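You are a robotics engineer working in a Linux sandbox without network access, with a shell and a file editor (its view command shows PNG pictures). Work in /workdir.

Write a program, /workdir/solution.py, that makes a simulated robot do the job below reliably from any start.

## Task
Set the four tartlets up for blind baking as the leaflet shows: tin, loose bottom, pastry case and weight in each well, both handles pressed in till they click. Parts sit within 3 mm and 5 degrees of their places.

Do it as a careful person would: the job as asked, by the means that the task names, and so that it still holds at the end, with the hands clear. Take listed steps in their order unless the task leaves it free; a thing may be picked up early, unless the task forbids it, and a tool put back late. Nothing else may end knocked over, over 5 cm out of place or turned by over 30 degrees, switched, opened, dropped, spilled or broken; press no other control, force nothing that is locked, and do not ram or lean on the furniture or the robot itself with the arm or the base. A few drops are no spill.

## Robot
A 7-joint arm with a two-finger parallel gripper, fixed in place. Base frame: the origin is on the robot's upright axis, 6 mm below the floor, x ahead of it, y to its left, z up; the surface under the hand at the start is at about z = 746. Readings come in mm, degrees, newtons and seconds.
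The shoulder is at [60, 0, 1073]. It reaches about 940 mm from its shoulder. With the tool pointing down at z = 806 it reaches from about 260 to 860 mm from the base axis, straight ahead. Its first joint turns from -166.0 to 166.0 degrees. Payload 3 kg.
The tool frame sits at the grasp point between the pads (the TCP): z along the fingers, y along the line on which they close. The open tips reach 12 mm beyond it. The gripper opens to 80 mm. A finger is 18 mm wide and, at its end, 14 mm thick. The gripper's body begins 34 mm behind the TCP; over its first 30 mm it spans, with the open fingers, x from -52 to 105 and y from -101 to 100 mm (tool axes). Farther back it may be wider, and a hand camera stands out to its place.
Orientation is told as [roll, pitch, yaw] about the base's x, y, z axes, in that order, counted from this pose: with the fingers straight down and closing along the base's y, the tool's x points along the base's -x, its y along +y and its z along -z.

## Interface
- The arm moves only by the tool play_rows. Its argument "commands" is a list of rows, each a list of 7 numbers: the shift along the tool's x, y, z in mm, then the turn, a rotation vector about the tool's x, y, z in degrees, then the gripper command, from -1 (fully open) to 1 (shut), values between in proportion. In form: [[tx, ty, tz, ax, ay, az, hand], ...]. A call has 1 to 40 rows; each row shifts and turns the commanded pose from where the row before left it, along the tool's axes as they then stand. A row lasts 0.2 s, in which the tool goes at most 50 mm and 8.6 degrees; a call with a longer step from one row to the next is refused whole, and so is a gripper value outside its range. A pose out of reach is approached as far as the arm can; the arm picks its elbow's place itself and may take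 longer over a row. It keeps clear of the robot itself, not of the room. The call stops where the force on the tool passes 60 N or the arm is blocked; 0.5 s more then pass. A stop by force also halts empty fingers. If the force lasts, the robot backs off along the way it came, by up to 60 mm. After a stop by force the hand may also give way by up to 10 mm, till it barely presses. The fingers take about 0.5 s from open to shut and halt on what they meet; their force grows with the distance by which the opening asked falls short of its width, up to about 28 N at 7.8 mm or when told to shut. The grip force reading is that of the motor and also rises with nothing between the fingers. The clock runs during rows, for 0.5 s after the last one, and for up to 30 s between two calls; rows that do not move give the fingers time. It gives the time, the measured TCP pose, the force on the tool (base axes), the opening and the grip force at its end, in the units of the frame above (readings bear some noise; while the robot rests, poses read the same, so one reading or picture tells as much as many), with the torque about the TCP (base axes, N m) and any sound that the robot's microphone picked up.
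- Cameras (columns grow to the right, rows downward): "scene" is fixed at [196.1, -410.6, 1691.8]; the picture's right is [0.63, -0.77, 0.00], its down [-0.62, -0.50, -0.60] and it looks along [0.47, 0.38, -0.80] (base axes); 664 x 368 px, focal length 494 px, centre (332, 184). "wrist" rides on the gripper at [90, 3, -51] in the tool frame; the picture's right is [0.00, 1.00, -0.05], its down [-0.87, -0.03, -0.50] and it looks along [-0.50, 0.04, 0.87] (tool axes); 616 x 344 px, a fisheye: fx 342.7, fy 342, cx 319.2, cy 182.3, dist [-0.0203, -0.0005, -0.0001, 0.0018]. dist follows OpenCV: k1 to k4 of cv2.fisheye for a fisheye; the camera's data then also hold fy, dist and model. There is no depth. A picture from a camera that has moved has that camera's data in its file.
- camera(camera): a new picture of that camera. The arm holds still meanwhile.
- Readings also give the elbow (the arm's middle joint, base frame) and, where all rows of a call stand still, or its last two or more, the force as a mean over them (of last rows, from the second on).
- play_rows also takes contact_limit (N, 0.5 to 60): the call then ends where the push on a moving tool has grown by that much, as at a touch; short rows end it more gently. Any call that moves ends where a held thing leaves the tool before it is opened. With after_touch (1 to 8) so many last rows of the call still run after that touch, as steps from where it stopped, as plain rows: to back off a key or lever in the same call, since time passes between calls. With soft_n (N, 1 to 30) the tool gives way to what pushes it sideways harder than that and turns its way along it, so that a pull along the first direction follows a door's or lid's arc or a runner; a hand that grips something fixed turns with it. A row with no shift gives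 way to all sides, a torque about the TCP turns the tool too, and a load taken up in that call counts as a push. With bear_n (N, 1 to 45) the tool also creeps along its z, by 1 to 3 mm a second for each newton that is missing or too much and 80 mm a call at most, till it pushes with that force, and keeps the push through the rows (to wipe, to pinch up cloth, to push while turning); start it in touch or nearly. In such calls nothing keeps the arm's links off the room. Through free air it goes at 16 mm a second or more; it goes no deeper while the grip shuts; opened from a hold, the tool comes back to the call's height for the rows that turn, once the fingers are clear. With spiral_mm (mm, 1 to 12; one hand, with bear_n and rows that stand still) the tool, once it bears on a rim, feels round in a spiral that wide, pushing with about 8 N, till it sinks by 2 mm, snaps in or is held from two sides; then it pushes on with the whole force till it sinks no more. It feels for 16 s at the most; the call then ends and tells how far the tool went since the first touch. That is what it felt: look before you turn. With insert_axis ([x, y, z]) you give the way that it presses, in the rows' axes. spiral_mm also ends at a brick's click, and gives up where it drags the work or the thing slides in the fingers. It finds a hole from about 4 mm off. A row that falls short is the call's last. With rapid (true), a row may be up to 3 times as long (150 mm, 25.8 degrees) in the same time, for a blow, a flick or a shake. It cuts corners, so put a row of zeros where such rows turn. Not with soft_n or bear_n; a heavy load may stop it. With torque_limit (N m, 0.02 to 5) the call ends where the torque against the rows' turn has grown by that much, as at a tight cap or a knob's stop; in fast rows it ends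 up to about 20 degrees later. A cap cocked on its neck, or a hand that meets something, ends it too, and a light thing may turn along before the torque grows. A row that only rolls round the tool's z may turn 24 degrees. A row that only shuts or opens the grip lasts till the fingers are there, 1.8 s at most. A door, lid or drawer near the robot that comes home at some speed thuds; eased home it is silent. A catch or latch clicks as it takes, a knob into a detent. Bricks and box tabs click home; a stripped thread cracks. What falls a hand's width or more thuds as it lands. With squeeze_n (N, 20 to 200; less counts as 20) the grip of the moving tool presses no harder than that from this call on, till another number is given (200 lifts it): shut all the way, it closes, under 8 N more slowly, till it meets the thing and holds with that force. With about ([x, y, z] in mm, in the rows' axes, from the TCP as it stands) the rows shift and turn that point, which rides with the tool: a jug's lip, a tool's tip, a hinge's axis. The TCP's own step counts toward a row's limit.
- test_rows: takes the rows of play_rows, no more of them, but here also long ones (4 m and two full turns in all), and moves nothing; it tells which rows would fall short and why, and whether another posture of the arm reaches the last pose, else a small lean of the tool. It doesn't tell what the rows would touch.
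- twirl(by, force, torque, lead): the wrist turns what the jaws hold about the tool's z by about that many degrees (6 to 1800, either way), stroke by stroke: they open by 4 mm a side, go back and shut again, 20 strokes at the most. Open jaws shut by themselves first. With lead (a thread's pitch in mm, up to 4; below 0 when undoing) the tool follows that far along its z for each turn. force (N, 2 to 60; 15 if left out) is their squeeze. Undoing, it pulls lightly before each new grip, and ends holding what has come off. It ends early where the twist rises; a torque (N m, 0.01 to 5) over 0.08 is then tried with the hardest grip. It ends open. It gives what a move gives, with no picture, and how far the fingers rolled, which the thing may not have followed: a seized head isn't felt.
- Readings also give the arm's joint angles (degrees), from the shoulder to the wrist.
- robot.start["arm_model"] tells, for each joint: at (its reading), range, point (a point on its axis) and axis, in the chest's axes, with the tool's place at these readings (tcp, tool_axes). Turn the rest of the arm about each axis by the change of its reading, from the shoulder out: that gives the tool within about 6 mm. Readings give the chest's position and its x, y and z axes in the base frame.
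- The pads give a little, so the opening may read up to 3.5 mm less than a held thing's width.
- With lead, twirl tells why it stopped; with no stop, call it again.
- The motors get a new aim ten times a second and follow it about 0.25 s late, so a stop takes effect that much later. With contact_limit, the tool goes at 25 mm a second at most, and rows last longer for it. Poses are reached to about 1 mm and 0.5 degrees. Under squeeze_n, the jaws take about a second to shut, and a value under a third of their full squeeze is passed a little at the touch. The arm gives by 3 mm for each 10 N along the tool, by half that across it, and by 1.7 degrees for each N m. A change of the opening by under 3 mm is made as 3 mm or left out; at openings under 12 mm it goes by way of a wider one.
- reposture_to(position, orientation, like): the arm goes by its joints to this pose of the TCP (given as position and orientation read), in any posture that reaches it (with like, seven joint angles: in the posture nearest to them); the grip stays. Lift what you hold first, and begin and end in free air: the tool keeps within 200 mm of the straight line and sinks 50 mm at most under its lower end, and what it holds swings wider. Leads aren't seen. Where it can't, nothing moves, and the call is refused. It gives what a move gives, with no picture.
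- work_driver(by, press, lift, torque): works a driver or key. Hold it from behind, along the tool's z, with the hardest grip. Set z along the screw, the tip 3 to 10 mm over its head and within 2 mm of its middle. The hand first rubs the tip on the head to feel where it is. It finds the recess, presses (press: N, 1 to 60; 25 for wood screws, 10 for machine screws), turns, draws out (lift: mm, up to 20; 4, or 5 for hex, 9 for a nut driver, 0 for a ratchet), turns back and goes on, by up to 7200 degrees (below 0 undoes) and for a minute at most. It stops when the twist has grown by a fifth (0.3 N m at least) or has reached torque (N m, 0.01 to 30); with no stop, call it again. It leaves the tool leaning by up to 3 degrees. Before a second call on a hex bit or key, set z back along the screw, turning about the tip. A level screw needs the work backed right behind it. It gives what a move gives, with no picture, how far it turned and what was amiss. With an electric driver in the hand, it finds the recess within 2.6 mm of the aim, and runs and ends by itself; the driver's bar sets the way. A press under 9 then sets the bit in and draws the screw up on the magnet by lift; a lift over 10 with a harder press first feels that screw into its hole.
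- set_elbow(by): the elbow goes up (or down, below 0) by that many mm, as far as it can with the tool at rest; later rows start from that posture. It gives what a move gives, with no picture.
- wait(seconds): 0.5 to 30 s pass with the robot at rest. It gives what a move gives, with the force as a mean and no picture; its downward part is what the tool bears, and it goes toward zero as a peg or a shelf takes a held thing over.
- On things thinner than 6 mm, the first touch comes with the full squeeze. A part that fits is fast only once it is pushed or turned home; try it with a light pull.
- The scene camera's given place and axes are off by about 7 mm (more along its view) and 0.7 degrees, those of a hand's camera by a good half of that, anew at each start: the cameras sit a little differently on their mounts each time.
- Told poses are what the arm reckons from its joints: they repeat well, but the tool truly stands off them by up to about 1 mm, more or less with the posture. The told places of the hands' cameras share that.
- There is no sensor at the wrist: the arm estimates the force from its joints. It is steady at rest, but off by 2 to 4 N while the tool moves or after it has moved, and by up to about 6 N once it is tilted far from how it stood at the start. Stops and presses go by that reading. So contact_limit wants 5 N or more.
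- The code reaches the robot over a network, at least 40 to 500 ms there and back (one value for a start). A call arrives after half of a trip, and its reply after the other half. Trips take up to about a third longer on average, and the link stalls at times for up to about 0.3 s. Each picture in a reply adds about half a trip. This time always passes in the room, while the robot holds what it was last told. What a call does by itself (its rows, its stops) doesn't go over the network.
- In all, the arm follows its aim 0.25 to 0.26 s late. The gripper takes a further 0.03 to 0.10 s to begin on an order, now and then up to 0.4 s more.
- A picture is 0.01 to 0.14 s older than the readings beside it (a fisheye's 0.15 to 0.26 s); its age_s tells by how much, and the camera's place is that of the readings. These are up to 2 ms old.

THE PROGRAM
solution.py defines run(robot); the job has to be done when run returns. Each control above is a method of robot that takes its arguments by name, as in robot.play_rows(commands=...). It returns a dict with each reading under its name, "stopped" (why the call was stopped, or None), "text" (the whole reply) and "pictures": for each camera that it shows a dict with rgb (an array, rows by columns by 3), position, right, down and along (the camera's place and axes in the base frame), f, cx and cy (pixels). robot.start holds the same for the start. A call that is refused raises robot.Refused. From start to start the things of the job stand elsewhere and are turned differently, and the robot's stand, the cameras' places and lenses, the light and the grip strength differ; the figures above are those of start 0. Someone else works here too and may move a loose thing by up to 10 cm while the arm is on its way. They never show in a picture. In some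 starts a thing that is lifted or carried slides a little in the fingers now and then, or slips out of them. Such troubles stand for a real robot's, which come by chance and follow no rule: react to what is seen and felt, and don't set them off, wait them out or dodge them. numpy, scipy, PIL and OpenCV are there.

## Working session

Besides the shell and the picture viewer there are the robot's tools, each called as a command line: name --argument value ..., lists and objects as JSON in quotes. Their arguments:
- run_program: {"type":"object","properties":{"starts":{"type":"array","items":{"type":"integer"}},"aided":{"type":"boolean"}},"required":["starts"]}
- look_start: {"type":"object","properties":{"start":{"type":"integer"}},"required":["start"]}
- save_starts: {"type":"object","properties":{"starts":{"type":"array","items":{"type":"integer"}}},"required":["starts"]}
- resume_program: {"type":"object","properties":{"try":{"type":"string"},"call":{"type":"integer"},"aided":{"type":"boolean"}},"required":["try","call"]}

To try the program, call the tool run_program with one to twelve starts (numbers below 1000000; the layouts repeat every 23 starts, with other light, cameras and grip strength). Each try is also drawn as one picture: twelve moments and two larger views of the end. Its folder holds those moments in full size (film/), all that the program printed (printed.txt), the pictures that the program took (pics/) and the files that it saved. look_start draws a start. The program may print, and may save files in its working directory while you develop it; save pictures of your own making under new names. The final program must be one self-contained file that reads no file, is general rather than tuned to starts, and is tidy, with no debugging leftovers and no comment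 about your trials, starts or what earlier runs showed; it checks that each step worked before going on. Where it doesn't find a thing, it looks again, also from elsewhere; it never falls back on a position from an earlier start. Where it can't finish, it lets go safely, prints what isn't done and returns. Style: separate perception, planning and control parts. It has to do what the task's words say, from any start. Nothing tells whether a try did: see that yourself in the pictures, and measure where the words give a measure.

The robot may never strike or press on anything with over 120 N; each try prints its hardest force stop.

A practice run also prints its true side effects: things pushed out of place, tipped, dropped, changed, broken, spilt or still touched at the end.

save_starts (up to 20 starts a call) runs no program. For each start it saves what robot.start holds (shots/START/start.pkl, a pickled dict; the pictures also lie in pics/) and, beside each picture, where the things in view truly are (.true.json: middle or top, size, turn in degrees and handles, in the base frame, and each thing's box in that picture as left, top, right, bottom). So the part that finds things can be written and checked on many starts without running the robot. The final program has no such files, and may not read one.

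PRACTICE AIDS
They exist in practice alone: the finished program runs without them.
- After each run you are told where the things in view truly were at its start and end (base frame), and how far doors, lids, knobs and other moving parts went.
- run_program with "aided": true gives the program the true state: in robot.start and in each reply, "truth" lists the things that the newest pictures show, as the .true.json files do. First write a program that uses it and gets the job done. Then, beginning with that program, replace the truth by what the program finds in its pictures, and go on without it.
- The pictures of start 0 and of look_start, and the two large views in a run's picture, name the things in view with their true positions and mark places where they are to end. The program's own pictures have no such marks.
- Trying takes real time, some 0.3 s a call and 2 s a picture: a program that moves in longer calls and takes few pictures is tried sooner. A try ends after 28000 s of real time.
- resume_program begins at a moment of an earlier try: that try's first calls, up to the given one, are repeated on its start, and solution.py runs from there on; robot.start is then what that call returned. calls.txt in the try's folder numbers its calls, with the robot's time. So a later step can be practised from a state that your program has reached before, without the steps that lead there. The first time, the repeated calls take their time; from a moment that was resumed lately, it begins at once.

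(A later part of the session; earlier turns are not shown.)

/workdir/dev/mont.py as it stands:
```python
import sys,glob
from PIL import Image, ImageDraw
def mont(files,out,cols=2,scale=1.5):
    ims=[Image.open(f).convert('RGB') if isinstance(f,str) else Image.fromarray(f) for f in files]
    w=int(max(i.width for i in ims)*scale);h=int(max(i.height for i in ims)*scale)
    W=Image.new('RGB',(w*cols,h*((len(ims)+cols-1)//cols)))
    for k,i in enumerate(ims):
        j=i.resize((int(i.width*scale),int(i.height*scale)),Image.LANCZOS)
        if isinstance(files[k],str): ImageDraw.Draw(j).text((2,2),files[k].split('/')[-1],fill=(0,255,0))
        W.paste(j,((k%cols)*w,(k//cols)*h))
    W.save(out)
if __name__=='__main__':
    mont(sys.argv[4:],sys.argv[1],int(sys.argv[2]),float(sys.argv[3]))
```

run_program --starts '[230,231,232,233,234,235,236,237,238,239,240,243]'

```text
start 230: the program ran to its end; ended at 930 s after 610 calls; force stops 0; side effects: none; picture: runs/032_start230/film.png
truly, at the start (base frame, mm): round tartlet tin middle [824.0, 219.0, 767.0], turned 5.0 degrees; round tin bottom middle [750.0, 388.0, 770.0], turned -96.0 degrees; round pastry case middle [725.0, -166.0, 768.0], turned 136.0 degrees; round pie weight middle [598.0, -328.0, 776.0], turned 150.0 degrees; square tartlet tin middle [655.0, -147.0, 767.0], turned -141.0 degrees; square tin bottom middle [636.0, 316.0, 770.0], turned -79.0 degrees; square pastry case middle [794.0, 279.0, 768.0], turned -56.0 degrees; square pie weight middle [668.0, -210.0, 776.0], turned 115.0 degrees; square tartlet tin middle [729.0, 223.0, 767.0], turned 33.0 degrees; square tin bottom middle [628.0, 227.0, 770.0], turned -117.0 degrees; square pastry case middle [735.0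, -365.0, 768.0], turned 23.0 degrees; square pie weight middle [470.0, -14.0, 764.0], turned 99.0 degrees; round tartlet tin middle [731.0, -275.0, 767.0], turned -135.0 degrees; round tin bottom middle [733.0, 300.0, 770.0], turned -90.0 degrees; round pastry case middle [826.0, 377.0, 768.0], turned -171.0 degrees; round pie weight middle [529.0, 99.0, 776.0], turned 177.0 degrees
truly, at the end (base frame, mm): round tartlet tin middle [754.0, 70.0, 774.0], turned -18.0 degrees; round pastry case middle [663.0, 3.0, 778.0], turned 142.0 degrees; round pie weight middle [753.0, 70.0, 789.0], turned 157.0 degrees; square tartlet tin middle [742.0, -7.0, 774.0], turned -99.0 degrees; square pastry case middle [674.0, 81.0, 778.0], turned -99.0 degrees; square pie weight middle [741.0, -8.0, 789.0], turned 81.0 degrees; square tartlet tin middle [676.0, 81.0, 774.0], turned 81.0 degrees; square pastry case middle [742.0, -8.0, 778.0], turned 82.0 degrees; square pie weight middle [676.0, 81.0, 789.0], turned 81.0 degrees; round tartlet tin middle [664.0, 5.0, 774.0], turned -129.0 degrees; round pastry case middle [753.0, 70.0, 778.0], turned -105.0 degrees; round pie weight middle [664.0, 4.0, 789.0], turned -177.0 degrees; rack handle middle [693.0, -62.0, 793.0], turned -99.0 degrees; rack handle middle [724.0, 135.0, 793.0], turned 81.0 degrees; tartlet rack middle [708.0, 37.0, 767.0], turned -99.0 degrees; tartlet board middle [674.0, 42.0, 758.0], turned -99.0 degrees
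Trying again: the square case isn't where it was.
Done.

start 231: the program ran to its end; ended at 880 s after 370 calls; force stops 0; side effects: none; picture: runs/032_start231/film.png
truly, at the start (base frame, mm): round tartlet tin middle [675.0, 267.0, 764.0], turned -105.0 degrees; round tin bottom middle [694.0, 335.0, 767.0], turned 86.0 degrees; round pastry case middle [768.0, 258.0, 765.0], turned -174.0 degrees; round pie weight middle [596.0, -183.0, 773.0], turned -10.0 degrees; square tartlet tin middle [703.0, -114.0, 764.0], turned 167.0 degrees; square tin bottom middle [679.0, 424.0, 767.0], turned 131.0 degrees; square pastry case middle [822.0, -84.0, 765.0], turned 105.0 degrees; square pie weight middle [740.0, -178.0, 773.0], turned -41.0 degrees; square tartlet tin middle [773.0, 340.0, 764.0], turned 38.0 degrees; square tin bottom middle [601.0, 236.0, 767.0], turned 104.0 degrees; square pastry case middle [810.0, -280.0, 765.0], turned -83.0 degrees; square pie weight middle [602.0, -41.0, 773.0], turned 59.0 degrees; round tartlet tin middle [823.0, -202.0, 764.0], turned 43.0 degrees; round tin bottom middle [599.0, 326.0, 767.0], turned 117.0 degrees; round pastry case middle [752.0, 445.0, 765.0], turned 127.0 degrees; round pie weight middle [744.0, -256.0, 773.0], turned -95.0 degrees
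truly, at the end (base frame, mm): round tartlet tin middle [761.0, 118.0, 771.0], turned -100.0 degrees; round tin bottom middle [694.0, 335.0, 767.0], turned 86.0 degrees; round pastry case middle [768.0, 258.0, 765.0], turned -174.0 degrees; round pie weight middle [596.0, -183.0, 773.0], turned -10.0 degrees; square tartlet tin middle [767.0, 39.0, 771.0], turned -176.0 degrees; square tin bottom middle [759.0, 117.0, 771.0], turned 119.0 degrees; square pastry case middle [822.0, -84.0, 765.0], turned 105.0 degrees; square pie weight middle [740.0, -178.0, 773.0], turned -41.0 degrees; square tartlet tin middle [683.0, 112.0, 771.0], turned 94.0 degrees; square tin bottom middle [682.0, 111.0, 764.0], turned 95.0 degrees; square pastry case middle [810.0, -280.0, 765.0], turned -83.0 degrees; square pie weight middle [602.0, -41.0, 773.0], turned 59.0 degrees; round tartlet tin middle [689.0, 35.0, 771.0], turned 39.0 degrees; round tin bottom middle [599.0, 326.0, 767.0], turned 117.0 degrees; round pastry case middle [752.0, 445.0, 765.0], turned 127.0 degrees; round pie weight middle [744.0, -256.0, 773.0], turned -95.0 degrees
Trying again: the arm was stopped on its way.
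Trying again: there is no room to take the square bottom.
Trying again: there is no room to take the square bottom.
Trying again: there is no room to take the square bottom.
Trying again: there is no room to take the square bottom.
Trying again: there is no room to take the square bottom.
Trying again: there is no room to take the square bottom.
Trying again: there is no room to take the square bottom.
Trying again: there is no room to take the square bottom.
Trying again: there is no room to take the square bottom.
Trying again: there is no room to take the square bottom.
Trying again: there is no room to take the square bottom.
Trying again: there is no room to take the square bottom.
Trying again: there is no room to take the square bottom.
Not done: round bottom not in place; round bottom not in place; round case not in place; round case not in place; round weight not in place; round weight not in place; square bottom not in place; square case not in place; square case not in place; square weight not in place; square weight not in place; handle not in place; handle not in place.

start 232: the program ran to its end; ended at 743 s after 525 calls; force stops 0; side effects: none; picture: runs/032_start232/film.png
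truly, at the start (base frame, mm): round tartlet tin middle [795.0, -264.0, 766.0], turned -55.0 degrees; round tin bottom middle [594.0, 343.0, 770.0], turned 88.0 degrees; round pastry case middle [806.0, 461.0, 767.0], turned 8.0 degrees; round pie weight middle [735.0, -205.0, 775.0], turned 179.0 degrees; square tartlet tin middle [823.0, 363.0, 766.0], turned -51.0 degrees; square tin bottom middle [687.0, 434.0, 770.0], turned 77.0 degrees; square pastry case middle [824.0, -194.0, 767.0], turned 128.0 degrees; square pie weight middle [703.0, -307.0, 775.0], turned 47.0 degrees; square tartlet tin middle [699.0, 264.0, 766.0], turned -3.0 degrees; square tin bottom middle [688.0, 344.0, 770.0], turned -104.0 degrees; square pastry case middle [767.0, -106.0, 767.0], turned -46.0 degrees; square pie weight middle [567.0, -101.0, 775.0], turned 126.0 degrees; round tartlet tin middle [660.0, -76.0, 766.0], turned -141.0 degrees; round tin bottom middle [593.0, 252.0, 770.0], turned -71.0 degrees; round pastry case middle [770.0, 238.0, 767.0], turned 24.0 degrees; round pie weight middle [545.0, -202.0, 775.0], turned 176.0 degrees
truly, at the end (base frame, mm): round tartlet tin middle [739.0, 122.0, 773.0], turned -54.0 degrees; round pastry case middle [661.0, 42.0, 778.0], turned 69.0 degrees; round pie weight middle [661.0, 43.0, 788.0], turned 179.0 degrees; square tartlet tin middle [740.0, 43.0, 773.0], turned -180.0 degrees; square pastry case middle [661.0, 121.0, 778.0], turned -180.0 degrees; square pie weight middle [661.0, 120.0, 788.0], turned 90.0 degrees; square tartlet tin middle [662.0, 120.0, 773.0], turned 0.0 degrees; square pastry case middle [739.0, 43.0, 778.0], turned -90.0 degrees; square pie weight middle [740.0, 43.0, 788.0], turned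 90.0 degrees; round tartlet tin middle [661.0, 42.0, 773.0], turned -141.0 degrees; round pastry case middle [739.0, 121.0, 778.0], turned 25.0 degrees; round pie weight middle [738.0, 121.0, 788.0], turned 177.0 degrees; rack handle middle [700.0, -18.0, 792.0], turned -90.0 degrees; rack handle middle [699.0, 182.0, 792.0], turned 90.0 degrees; tartlet rack middle [700.0, 82.0, 766.0], turned -90.0 degrees; tartlet board middle [665.0, 82.0, 757.0], turned -90.0 degrees
Done.

start 233: the program ran to its end; ended at 831 s after 510 calls; force stops 0; side effects: none; picture: runs/032_start233/film.png
truly, at the start (base frame, mm): round tartlet tin middle [615.0, 294.0, 770.0], turned 9.0 degrees; round tin bottom middle [626.0, 388.0, 773.0], turned 114.0 degrees; round pastry case middle [817.0, -18.0, 770.0], turned 119.0 degrees; round pie weight middle [695.0, -147.0, 778.0], turned -112.0 degrees; square tartlet tin middle [735.0, 407.0, 770.0], turned 45.0 degrees; square tin bottom middle [602.0, 469.0, 773.0], turned -81.0 degrees; square pastry case middle [721.0, 317.0, 770.0], turned 48.0 degrees; square pie weight middle [727.0, -241.0, 778.0], turned -100.0 degrees; square tartlet tin middle [739.0, 539.0, 766.0], turned 140.0 degrees; square tin bottom middle [535.0, 371.0, 773.0], turned 78.0 degrees; square pastry case middle [880.0, -229.0, 770.0], turned -167.0 degrees; square pie weight middle [564.0, -144.0, 778.0], turned 26.0 degrees; round tartlet tin middle [855.0, -156.0, 770.0], turned 99.0 degrees; round tin bottom middle [555.0, 273.0, 773.0], turned 103.0 degrees; round pastry case middle [732.0, -23.0, 770.0], turned 106.0 degrees; round pie weight middle [519.0, 103.0, 778.0], turned 19.0 degrees
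truly, at the end (base frame, mm): round tartlet tin middle [723.0, 176.0, 777.0], turned 5.0 degrees; round pastry case middle [723.0, 178.0, 781.0], turned 116.0 degrees; round pie weight middle [723.0, 177.0, 791.0], turned -115.0 degrees; square tartlet tin middle [647.0, 160.0, 777.0], turned 12.0 degrees; square pastry case middle [646.0, 161.0, 781.0], turned 12.0 degrees; square pie weight middle [647.0, 161.0, 791.0], turned -79.0 degrees; square tartlet tin middle [739.0, 100.0, 777.0], turned 12.0 degrees; square pastry case middle [738.0, 100.0, 781.0], turned -168.0 degrees; square pie weight middle [739.0, 101.0, 791.0], turned 12.0 degrees; round tartlet tin middle [663.0, 84.0, 777.0], turned 66.0 degrees; round pastry case middle [663.0, 85.0, 781.0], turned 102.0 degrees; round pie weight middle [663.0, 84.0, 791.0], turned 16.0 degrees; rack handle middle [713.0, 33.0, 795.0], turned -78.0 degrees; rack handle middle [672.0, 229.0, 795.0], turned 102.0 degrees; tartlet rack middle [693.0, 131.0, 770.0], turned -78.0 degrees; tartlet board middle [658.0, 124.0, 760.0], turned -78.0 degrees
Done.

start 234: the program ran to its end; ended at 884 s after 533 calls; force stops 0; side effects: none; picture: runs/032_start234/film.png
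truly, at the start (base frame, mm): round tartlet tin middle [625.0, -500.0, 762.0], turned 170.0 degrees; round tin bottom middle [595.0, 52.0, 765.0], turned 107.0 degrees; round pastry case middle [788.0, 124.0, 763.0], turned -92.0 degrees; round pie weight middle [697.0, -502.0, 770.0], turned -17.0 degrees; square tartlet tin middle [768.0, -316.0, 762.0], turned -6.0 degrees; square tin bottom middle [685.0, 232.0, 765.0], turned 63.0 degrees; square pastry case middle [762.0, 45.0, 763.0], turned -158.0 degrees; square pie weight middle [661.0, -395.0, 770.0], turned -36.0 degrees; square tartlet tin middle [833.0, 281.0, 757.0], turned 51.0 degrees; square tin bottom middle [688.0, 132.0, 765.0], turned 81.0 degrees; square pastry case middle [675.0, 36.0, 763.0], turned -89.0 degrees; square pie weight middle [527.0, -66.0, 770.0], turned 74.0 degrees; round tartlet tin middle [817.0, -440.0, 762.0], turned -104.0 degrees; round tin bottom middle [591.0, 133.0, 765.0], turned 103.0 degrees; round pastry case middle [693.0, -287.0, 763.0], turned -162.0 degrees; round pie weight middle [484.0, -293.0, 764.0], turned 57.0 degrees
truly, at the end (base frame, mm): round tartlet tin middle [739.0, -86.0, 769.0], turned 169.0 degrees; round pastry case middle [738.0, -87.0, 773.0], turned -92.0 degrees; round pie weight middle [739.0, -87.0, 784.0], turned -34.0 degrees; square tartlet tin middle [737.0, -164.0, 769.0], turned -1.0 degrees; square pastry case middle [738.0, -165.0, 773.0], turned 180.0 degrees; square pie weight middle [737.0, -166.0, 784.0], turned -1.0 degrees; square tartlet tin middle [660.0, -86.0, 769.0], turned 89.0 degrees; square pastry case middle [661.0, -86.0, 773.0], turned -91.0 degrees; square pie weight middle [661.0, -87.0, 784.0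], turned 90.0 degrees; round tartlet tin middle [660.0, -163.0, 769.0], turned -168.0 degrees; round pastry case middle [660.0, -164.0, 773.0], turned -162.0 degrees; round pie weight middle [659.0, -163.0, 784.0], turned -7.0 degrees; rack handle middle [701.0, -25.0, 787.0], turned 89.0 degrees; rack handle middle [698.0, -225.0, 787.0], turned -91.0 degrees; tartlet rack middle [699.0, -125.0, 762.0], turned -91.0 degrees; tartlet board middle [664.0, -125.0, 752.0], turned -91.0 degrees
Done.

start 235: the program ran to its end; ended at 905 s after 555 calls; force stops 0; side effects: none; picture: runs/032_start235/film.png
truly, at the start (base frame, mm): round tartlet tin middle [777.0, -91.0, 756.0], turned 23.0 degrees; round tin bottom middle [525.0, 432.0, 759.0], turned -115.0 degrees; round pastry case middle [797.0, 30.0, 757.0], turned -81.0 degrees; round pie weight middle [643.0, -104.0, 764.0], turned 61.0 degrees; square tartlet tin middle [645.0, 83.0, 756.0], turned 79.0 degrees; square tin bottom middle [595.0, 536.0, 759.0], turned -50.0 degrees; square pastry case middle [679.0, 627.0, 757.0], turned 90.0 degrees; square pie weight middle [650.0, -9.0, 764.0], turned 66.0 degrees; square tartlet tin middle [699.0, 471.0, 756.0], turned -9.0 degrees; square tin bottom middle [589.0, 623.0, 759.0], turned 99.0 degrees; square pastry case middle [764.0, 119.0, 757.0], turned 48.0 degrees; square pie weight middle [476.0, 278.0, 764.0], turned 36.0 degrees; round tartlet tin middle [593.0, 451.0, 756.0], turned 27.0 degrees; round tin bottom middle [511.0, 522.0, 759.0], turned -111.0 degrees; round pastry case middle [688.0, 553.0, 757.0], turned -41.0 degrees; round pie weight middle [486.0, 189.0, 764.0], turned 140.0 degrees
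truly, at the end (base frame, mm): round tartlet tin middle [617.0, 232.0, 763.0], turned 16.0 degrees; round pastry case middle [618.0, 231.0, 767.0], turned -88.0 degrees; round pie weight middle [684.0, 320.0, 778.0], turned 68.0 degrees; square tartlet tin middle [695.0, 243.0, 763.0], turned 97.0 degrees; square pastry case middle [606.0, 309.0, 767.0], turned -172.0 degrees; square pie weight middle [695.0, 241.0, 778.0], turned 8.0 degrees; square tartlet tin middle [607.0, 308.0, 763.0], turned 97.0 degrees; square pastry case middle [694.0, 241.0, 767.0], turned 7.0 degrees; square pie weight middle [607.0, 309.0, 778.0], turned 8.0 degrees; round tartlet tin middle [684.0, 319.0, 763.0], turned 20.0 degrees; round pastry case middle [685.0, 319.0, 767.0], turned -123.0 degrees; round pie weight middle [618.0, 232.0, 778.0], turned 133.0 degrees; rack handle middle [638.0, 374.0, 781.0], turned 98.0 degrees; rack handle middle [664.0, 176.0, 781.0], turned -82.0 degrees; tartlet rack middle [651.0, 275.0, 756.0], turned -82.0 degrees; tartlet board middle [616.0, 270.0, 746.0], turned -82.0 degrees
Trying again: there is no room to put the handle down.
Trying again: there is no room to put the handle down.
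Done.

start 236: the program ran to its end; ended at 717 s after 488 calls; force stops 0; side effects: none; picture: runs/032_start236/film.png
truly, at the start (base frame, mm): round tartlet tin middle [765.0, 241.0, 757.0], turned 86.0 degrees; round tin bottom middle [674.0, 312.0, 760.0], turned 86.0 degrees; round pastry case middle [659.0, 238.0, 758.0], turned -1.0 degrees; round pie weight middle [636.0, -310.0, 766.0], turned -153.0 degrees; square tartlet tin middle [774.0, -109.0, 757.0], turned -95.0 degrees; square tin bottom middle [672.0, 406.0, 760.0], turned -85.0 degrees; square pastry case middle [765.0, -213.0, 758.0], turned -90.0 degrees; square pie weight middle [633.0, -210.0, 766.0], turned -73.0 degrees; square tartlet tin middle [765.0, 431.0, 757.0], turned 129.0 degrees; square tin bottom middle [575.0, 310.0, 760.0], turned 109.0 degrees; square pastry case middle [748.0, 326.0, 758.0], turned -9.0 degrees; square pie weight middle [522.0, -241.0, 766.0], turned -34.0 degrees; round tartlet tin middle [813.0, -332.0, 757.0], turned 92.0 degrees; round tin bottom middle [579.0, 215.0, 760.0], turned 72.0 degrees; round pastry case middle [672.0, -123.0, 758.0], turned -90.0 degrees; round pie weight middle [499.0, -171.0, 766.0], turned 16.0 degrees
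truly, at the end (base frame, mm): round tartlet tin middle [726.0, 89.0, 764.0], turned 71.0 degrees; round pastry case middle [725.0, 88.0, 768.0], turned 0.0 degrees; round pie weight middle [725.0, 89.0, 779.0], turned -151.0 degrees; square tartlet tin middle [727.0, 10.0, 764.0], turned -89.0 degrees; square pastry case middle [726.0, 10.0, 768.0], turned -89.0 degrees; square pie weight middle [727.0, 11.0, 779.0], turned -89.0 degrees; square tartlet tin middle [647.0, 87.0, 764.0], turned -179.0 degrees; square pastry case middle [647.0, 87.0, 768.0], turned 1.0 degrees; square pie weight middle [648.0, 88.0, 779.0], turned 1.0 degrees; round tartlet tin middle [648.0, 9.0, 764.0], turned 62.0 degrees; round pastry case middle [649.0, 9.0, 768.0], turned -89.0 degrees; round pie weight middle [648.0, 9.0, 779.0], turned 17.0 degrees; rack handle middle [689.0, -51.0, 783.0], turned -89.0 degrees; rack handle middle [685.0, 149.0, 783.0], turned 91.0 degrees; tartlet rack middle [687.0, 49.0, 757.0], turned -89.0 degrees; tartlet board middle [654.0, 49.0, 748.0], turned -90.0 degrees
Done.

start 237: the program ran to its end; ended at 766 s after 541 calls; force stops 0; side effects: none; picture: runs/032_start237/film.png
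truly, at the start (base frame, mm): round tartlet tin middle [786.0, 115.0, 767.0], turned -26.0 degrees; round tin bottom middle [706.0, 226.0, 770.0], turned 95.0 degrees; round pastry case middle [672.0, 127.0, 768.0], turned 48.0 degrees; round pie weight middle [607.0, -260.0, 776.0], turned -138.0 degrees; square tartlet tin middle [767.0, -403.0, 767.0], turned 132.0 degrees; square tin bottom middle [711.0, 321.0, 770.0], turned 94.0 degrees; square pastry case middle [714.0, -294.0, 768.0], turned -103.0 degrees; square pie weight middle [664.0, -411.0, 776.0], turned -83.0 degrees; square tartlet tin middle [836.0, 361.0, 764.0], turned 25.0 degrees; square tin bottom middle [604.0, 150.0, 770.0], turned -105.0 degrees; square pastry case middle [807.0, 216.0, 768.0], turned -25.0 degrees; square pie weight middle [556.0, -44.0, 776.0], turned 8.0 degrees; round tartlet tin middle [752.0, -202.0, 767.0], turned -105.0 degrees; round tin bottom middle [605.0, 240.0, 770.0], turned -97.0 degrees; round pastry case middle [656.0, -216.0, 768.0], turned 156.0 degrees; round pie weight middle [471.0, -8.0, 764.0], turned -118.0 degrees
truly, at the end (base frame, mm): round tartlet tin middle [732.0, -1.0, 774.0], turned -54.0 degrees; round pastry case middle [730.0, -1.0, 778.0], turned 41.0 degrees; round pie weight middle [732.0, -1.0, 789.0], turned -144.0 degrees; square tartlet tin middle [722.0, -79.0, 774.0], turned 173.0 degrees; square pastry case middle [722.0, -79.0, 778.0], turned -97.0 degrees; square pie weight middle [722.0, -79.0, 789.0], turned -96.0 degrees; square tartlet tin middle [653.0, 8.0, 774.0], turned 83.0 degrees; square pastry case middle [653.0, 7.0, 778.0], turned -7.0 degrees; square pie weight middle [653.0, 7.0, 789.0], turned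 -6.0 degrees; round tartlet tin middle [646.0, -70.0, 774.0], turned -127.0 degrees; round pastry case middle [645.0, -69.0, 778.0], turned 149.0 degrees; round pie weight middle [644.0, -70.0, 789.0], turned -124.0 degrees; rack handle middle [699.0, 64.0, 793.0], turned 84.0 degrees; rack handle middle [677.0, -135.0, 793.0], turned -97.0 degrees; tartlet rack middle [688.0, -36.0, 767.0], turned -96.0 degrees; tartlet board middle [653.0, -32.0, 758.0], turned -97.0 degrees
Trying again: the arm was stopped on its way.
Trying again: the arm was stopped on its way.
Done.

start 238: the program ran to its end; ended at 704 s after 536 calls; force stops 0; side effects: none; picture: runs/032_start238/film.png
truly, at the start (base frame, mm): round tartlet tin middle [788.0, 107.0, 753.0], turned -51.0 degrees; round tin bottom middle [703.0, 137.0, 756.0], turned -104.0 degrees; round pastry case middle [689.0, 47.0, 754.0], turned -95.0 degrees; round pie weight middle [537.0, -434.0, 762.0], turned 8.0 degrees; square tartlet tin middle [722.0, -329.0, 753.0], turned 169.0 degrees; square tin bottom middle [712.0, 218.0, 756.0], turned 104.0 degrees; square pastry case middle [768.0, 19.0, 754.0], turned 125.0 degrees; square pie weight middle [597.0, -351.0, 762.0], turned -136.0 degrees; square tartlet tin middle [820.0, 250.0, 753.0], turned 174.0 degrees; square tin bottom middle [591.0, 60.0, 756.0], turned -102.0 degrees; square pastry case middle [652.0, -295.0, 754.0], turned -31.0 degrees; square pie weight middle [508.0, 35.0, 762.0], turned -69.0 degrees; round tartlet tin middle [730.0, -416.0, 753.0], turned -143.0 degrees; round tin bottom middle [609.0, 148.0, 756.0], turned -91.0 degrees; round pastry case middle [674.0, -508.0, 754.0], turned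 68.0 degrees; round pie weight middle [416.0, -377.0, 750.0], turned -162.0 degrees
truly, at the end (base frame, mm): round tartlet tin middle [722.0, -96.0, 760.0], turned -17.0 degrees; round pastry case middle [723.0, -95.0, 764.0], turned -88.0 degrees; round pie weight middle [635.0, -162.0, 775.0], turned 1.0 degrees; square tartlet tin middle [711.0, -172.0, 760.0], turned 172.0 degrees; square pastry case middle [645.0, -83.0, 764.0], turned 171.0 degrees; square pie weight middle [712.0, -172.0, 775.0], turned -98.0 degrees; square tartlet tin middle [645.0, -84.0, 760.0], turned -98.0 degrees; square pastry case middle [711.0, -173.0, 764.0], turned -8.0 degrees; square pie weight middle [645.0, -84.0, 775.0], turned -98.0 degrees; round tartlet tin middle [634.0, -162.0, 760.0], turned -153.0 degrees; round pastry case middle [634.0, -162.0, 764.0], turned 61.0 degrees; round pie weight middle [722.0, -95.0, 775.0], turned -156.0 degrees; rack handle middle [693.0, -29.0, 779.0], turned -98.0 degrees; rack handle middle [664.0, -227.0, 779.0], turned -99.0 degrees; tartlet rack middle [678.0, -128.0, 753.0], turned -98.0 degrees; tartlet board middle [643.0, -123.0, 744.0], turned -98.0 degrees
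Trying again: the arm was stopped on its way.
Trying again: the arm was stopped on its way.
Done.

start 239: the program ran to its end; ended at 756 s after 493 calls; force stops 0; side effects: none; picture: runs/032_start239/film.png
truly, at the start (base frame, mm): round tartlet tin middle [773.0, 33.0, 769.0], turned -152.0 degrees; round tin bottom middle [695.0, 145.0, 772.0], turned 85.0 degrees; round pastry case middle [770.0, -476.0, 770.0], turned -139.0 degrees; round pie weight middle [669.0, -477.0, 778.0], turned -92.0 degrees; square tartlet tin middle [750.0, -302.0, 769.0], turned 5.0 degrees; square tin bottom middle [711.0, 239.0, 772.0], turned 85.0 degrees; square pastry case middle [762.0, 137.0, 770.0], turned 68.0 degrees; square pie weight middle [573.0, -490.0, 778.0], turned 138.0 degrees; square tartlet tin middle [722.0, -382.0, 769.0], turned -117.0 degrees; square tin bottom middle [604.0, 154.0, 772.0], turned 82.0 degrees; square pastry case middle [688.0, 74.0, 770.0], turned -104.0 degrees; square pie weight middle [584.0, -407.0, 778.0], turned 49.0 degrees; round tartlet tin middle [793.0, 248.0, 769.0], turned 7.0 degrees; round tin bottom middle [593.0, 65.0, 772.0], turned 93.0 degrees; round pastry case middle [663.0, -269.0, 770.0], turned -125.0 degrees; round pie weight middle [462.0, -510.0, 772.0], turned -32.0 degrees
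truly, at the end (base frame, mm): round tartlet tin middle [732.0, -81.0, 776.0], turned -128.0 degrees; round pastry case middle [732.0, -80.0, 780.0], turned -174.0 degrees; round pie weight middle [647.0, -151.0, 791.0], turned -99.0 degrees; square tartlet tin middle [724.0, -157.0, 776.0], turned -6.0 degrees; square pastry case middle [724.0, -158.0, 780.0], turned 84.0 degrees; square pie weight middle [654.0, -72.0, 791.0], turned 175.0 degrees; square tartlet tin middle [654.0, -73.0, 776.0], turned -96.0 degrees; square pastry case middle [654.0, -74.0, 780.0], turned -96.0 degrees; square pie weight middle [723.0, -158.0, 791.0], turned 84.0 degrees; round tartlet tin middle [646.0, -150.0, 776.0], turned 1.0 degrees; round pastry case middle [646.0, -150.0, 780.0], turned -130.0 degrees; round pie weight middle [732.0, -80.0, 791.0], turned -44.0 degrees; rack handle middle [699.0, -16.0, 795.0], turned 84.0 degrees; rack handle middle [679.0, -215.0, 795.0], turned -96.0 degrees; tartlet rack middle [689.0, -115.0, 769.0], turned -96.0 degrees; tartlet board middle [654.0, -112.0, 760.0], turned -96.0 degrees
Done.

start 240: the program ran to its end; ended at 851 s after 560 calls; force stops 0; side effects: none; picture: runs/032_start240/film.png
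truly, at the start (base frame, mm): round tartlet tin middle [870.0, 289.0, 763.0], turned 88.0 degrees; round tin bottom middle [742.0, 271.0, 766.0], turned 105.0 degrees; round pastry case middle [771.0, -253.0, 763.0], turned 117.0 degrees; round pie weight middle [737.0, -428.0, 771.0], turned 142.0 degrees; square tartlet tin middle [856.0, 134.0, 763.0], turned 112.0 degrees; square tin bottom middle [736.0, 180.0, 766.0], turned -113.0 degrees; square pastry case middle [708.0, 119.0, 763.0], turned -9.0 degrees; square pie weight middle [689.0, -355.0, 771.0], turned -51.0 degrees; square tartlet tin middle [641.0, -242.0, 763.0], turned 155.0 degrees; square tin bottom middle [640.0, 186.0, 766.0], turned -116.0 degrees; square pastry case middle [787.0, -476.0, 763.0], turned -9.0 degrees; square pie weight middle [491.0, -119.0, 759.0], turned 99.0 degrees; round tartlet tin middle [777.0, -339.0, 763.0], turned 166.0 degrees; round tin bottom middle [634.0, 100.0, 766.0], turned -102.0 degrees; round pastry case middle [822.0, 69.0, 763.0], turned 62.0 degrees; round pie weight middle [576.0, -2.0, 771.0], turned 153.0 degrees
truly, at the end (base frame, mm): round tartlet tin middle [760.0, -50.0, 770.0], turned 156.0 degrees; round pastry case middle [675.0, -119.0, 774.0], turned 110.0 degrees; round pie weight middle [762.0, -50.0, 784.0], turned 131.0 degrees; square tartlet tin middle [683.0, -41.0, 770.0], turned -7.0 degrees; square pastry case middle [683.0, -41.0, 774.0], turned -7.0 degrees; square pie weight middle [752.0, -128.0, 784.0], turned -96.0 degrees; square tartlet tin middle [753.0, -128.0, 770.0], turned 172.0 degrees; square pastry case middle [752.0, -128.0, 774.0], turned 82.0 degrees; square pie weight middle [684.0, -40.0, 784.0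], turned 84.0 degrees; round tartlet tin middle [675.0, -119.0, 770.0], turned 144.0 degrees; round pastry case middle [760.0, -50.0, 774.0], turned 56.0 degrees; round pie weight middle [674.0, -118.0, 784.0], turned 147.0 degrees; rack handle middle [706.0, -184.0, 788.0], turned -97.0 degrees; rack handle middle [729.0, 15.0, 788.0], turned 83.0 degrees; tartlet rack middle [718.0, -84.0, 763.0], turned -97.0 degrees; tartlet board middle [683.0, -80.0, 753.0], turned -97.0 degrees
Trying again: the round weight isn't where it was.
Done.

start 243: the program ran to its end; ended at 967 s after 658 calls; force stops 0; side effects: none; picture: runs/032_start243/film.png
truly, at the start (base frame, mm): round tartlet tin middle [761.0, 107.0, 758.0], turned -163.0 degrees; round tin bottom middle [581.0, 208.0, 762.0], turned 122.0 degrees; round pastry case middle [675.0, -219.0, 759.0], turned 91.0 degrees; round pie weight middle [522.0, -168.0, 767.0], turned -56.0 degrees; square tartlet tin middle [767.0, 212.0, 758.0], turned -90.0 degrees; square tin bottom middle [578.0, 120.0, 762.0], turned 89.0 degrees; square pastry case middle [648.0, 127.0, 759.0], turned -33.0 degrees; square pie weight middle [710.0, -364.0, 767.0], turned 125.0 degrees; square tartlet tin middle [755.0, -222.0, 758.0], turned 29.0 degrees; square tin bottom middle [672.0, 211.0, 762.0], turned -74.0 degrees; square pastry case middle [794.0, -439.0, 759.0], turned 105.0 degrees; square pie weight middle [702.0, -273.0, 767.0], turned 35.0 degrees; round tartlet tin middle [632.0, -383.0, 758.0], turned -141.0 degrees; round tin bottom middle [674.0, 305.0, 762.0], turned 123.0 degrees; round pastry case middle [767.0, 326.0, 759.0], turned -116.0 degrees; round pie weight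 middle [554.0, -354.0, 767.0], turned -104.0 degrees
truly, at the end (base frame, mm): round tartlet tin middle [730.0, -11.0, 765.0], turned -134.0 degrees; round pastry case middle [653.0, -89.0, 769.0], turned 91.0 degrees; round pie weight middle [652.0, -89.0, 780.0], turned -58.0 degrees; square tartlet tin middle [652.0, -10.0, 765.0], turned -90.0 degrees; square pastry case middle [652.0, -11.0, 769.0], turned -1.0 degrees; square pie weight middle [652.0, -11.0, 780.0], turned 90.0 degrees; square tartlet tin middle [731.0, -88.0, 765.0], turned 0.0 degrees; square pastry case middle [730.0, -89.0, 769.0], turned 90.0 degrees; square pie weight middle [731.0, -89.0, 780.0], turned -1.0 degrees; round tartlet tin middle [653.0, -88.0, 765.0], turned -142.0 degrees; round pastry case middle [730.0, -11.0, 769.0], turned -117.0 degrees; round pie weight middle [731.0, -11.0, 780.0], turned -119.0 degrees; rack handle middle [692.0, 50.0, 784.0], turned 90.0 degrees; rack handle middle [691.0, -150.0, 784.0], turned -90.0 degrees; tartlet rack middle [692.0, -50.0, 758.0], turned -90.0 degrees; tartlet board middle [656.0, -50.0, 749.0], turned -90.0 degrees
Trying again: the square case slipped out.
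Trying again: the round case slipped out.
Trying again: the round case slipped out.
Trying again: the round case slipped out.
Done.
```

```bash
cd /workdir && cp solution.py dev/solution_032.py; P=runs/032_start231/pics; python3 dev/mont.py v/a.png 2 1.0 $(ls $P/*wrist.png | tail -2)
```

```text
(no output)
```

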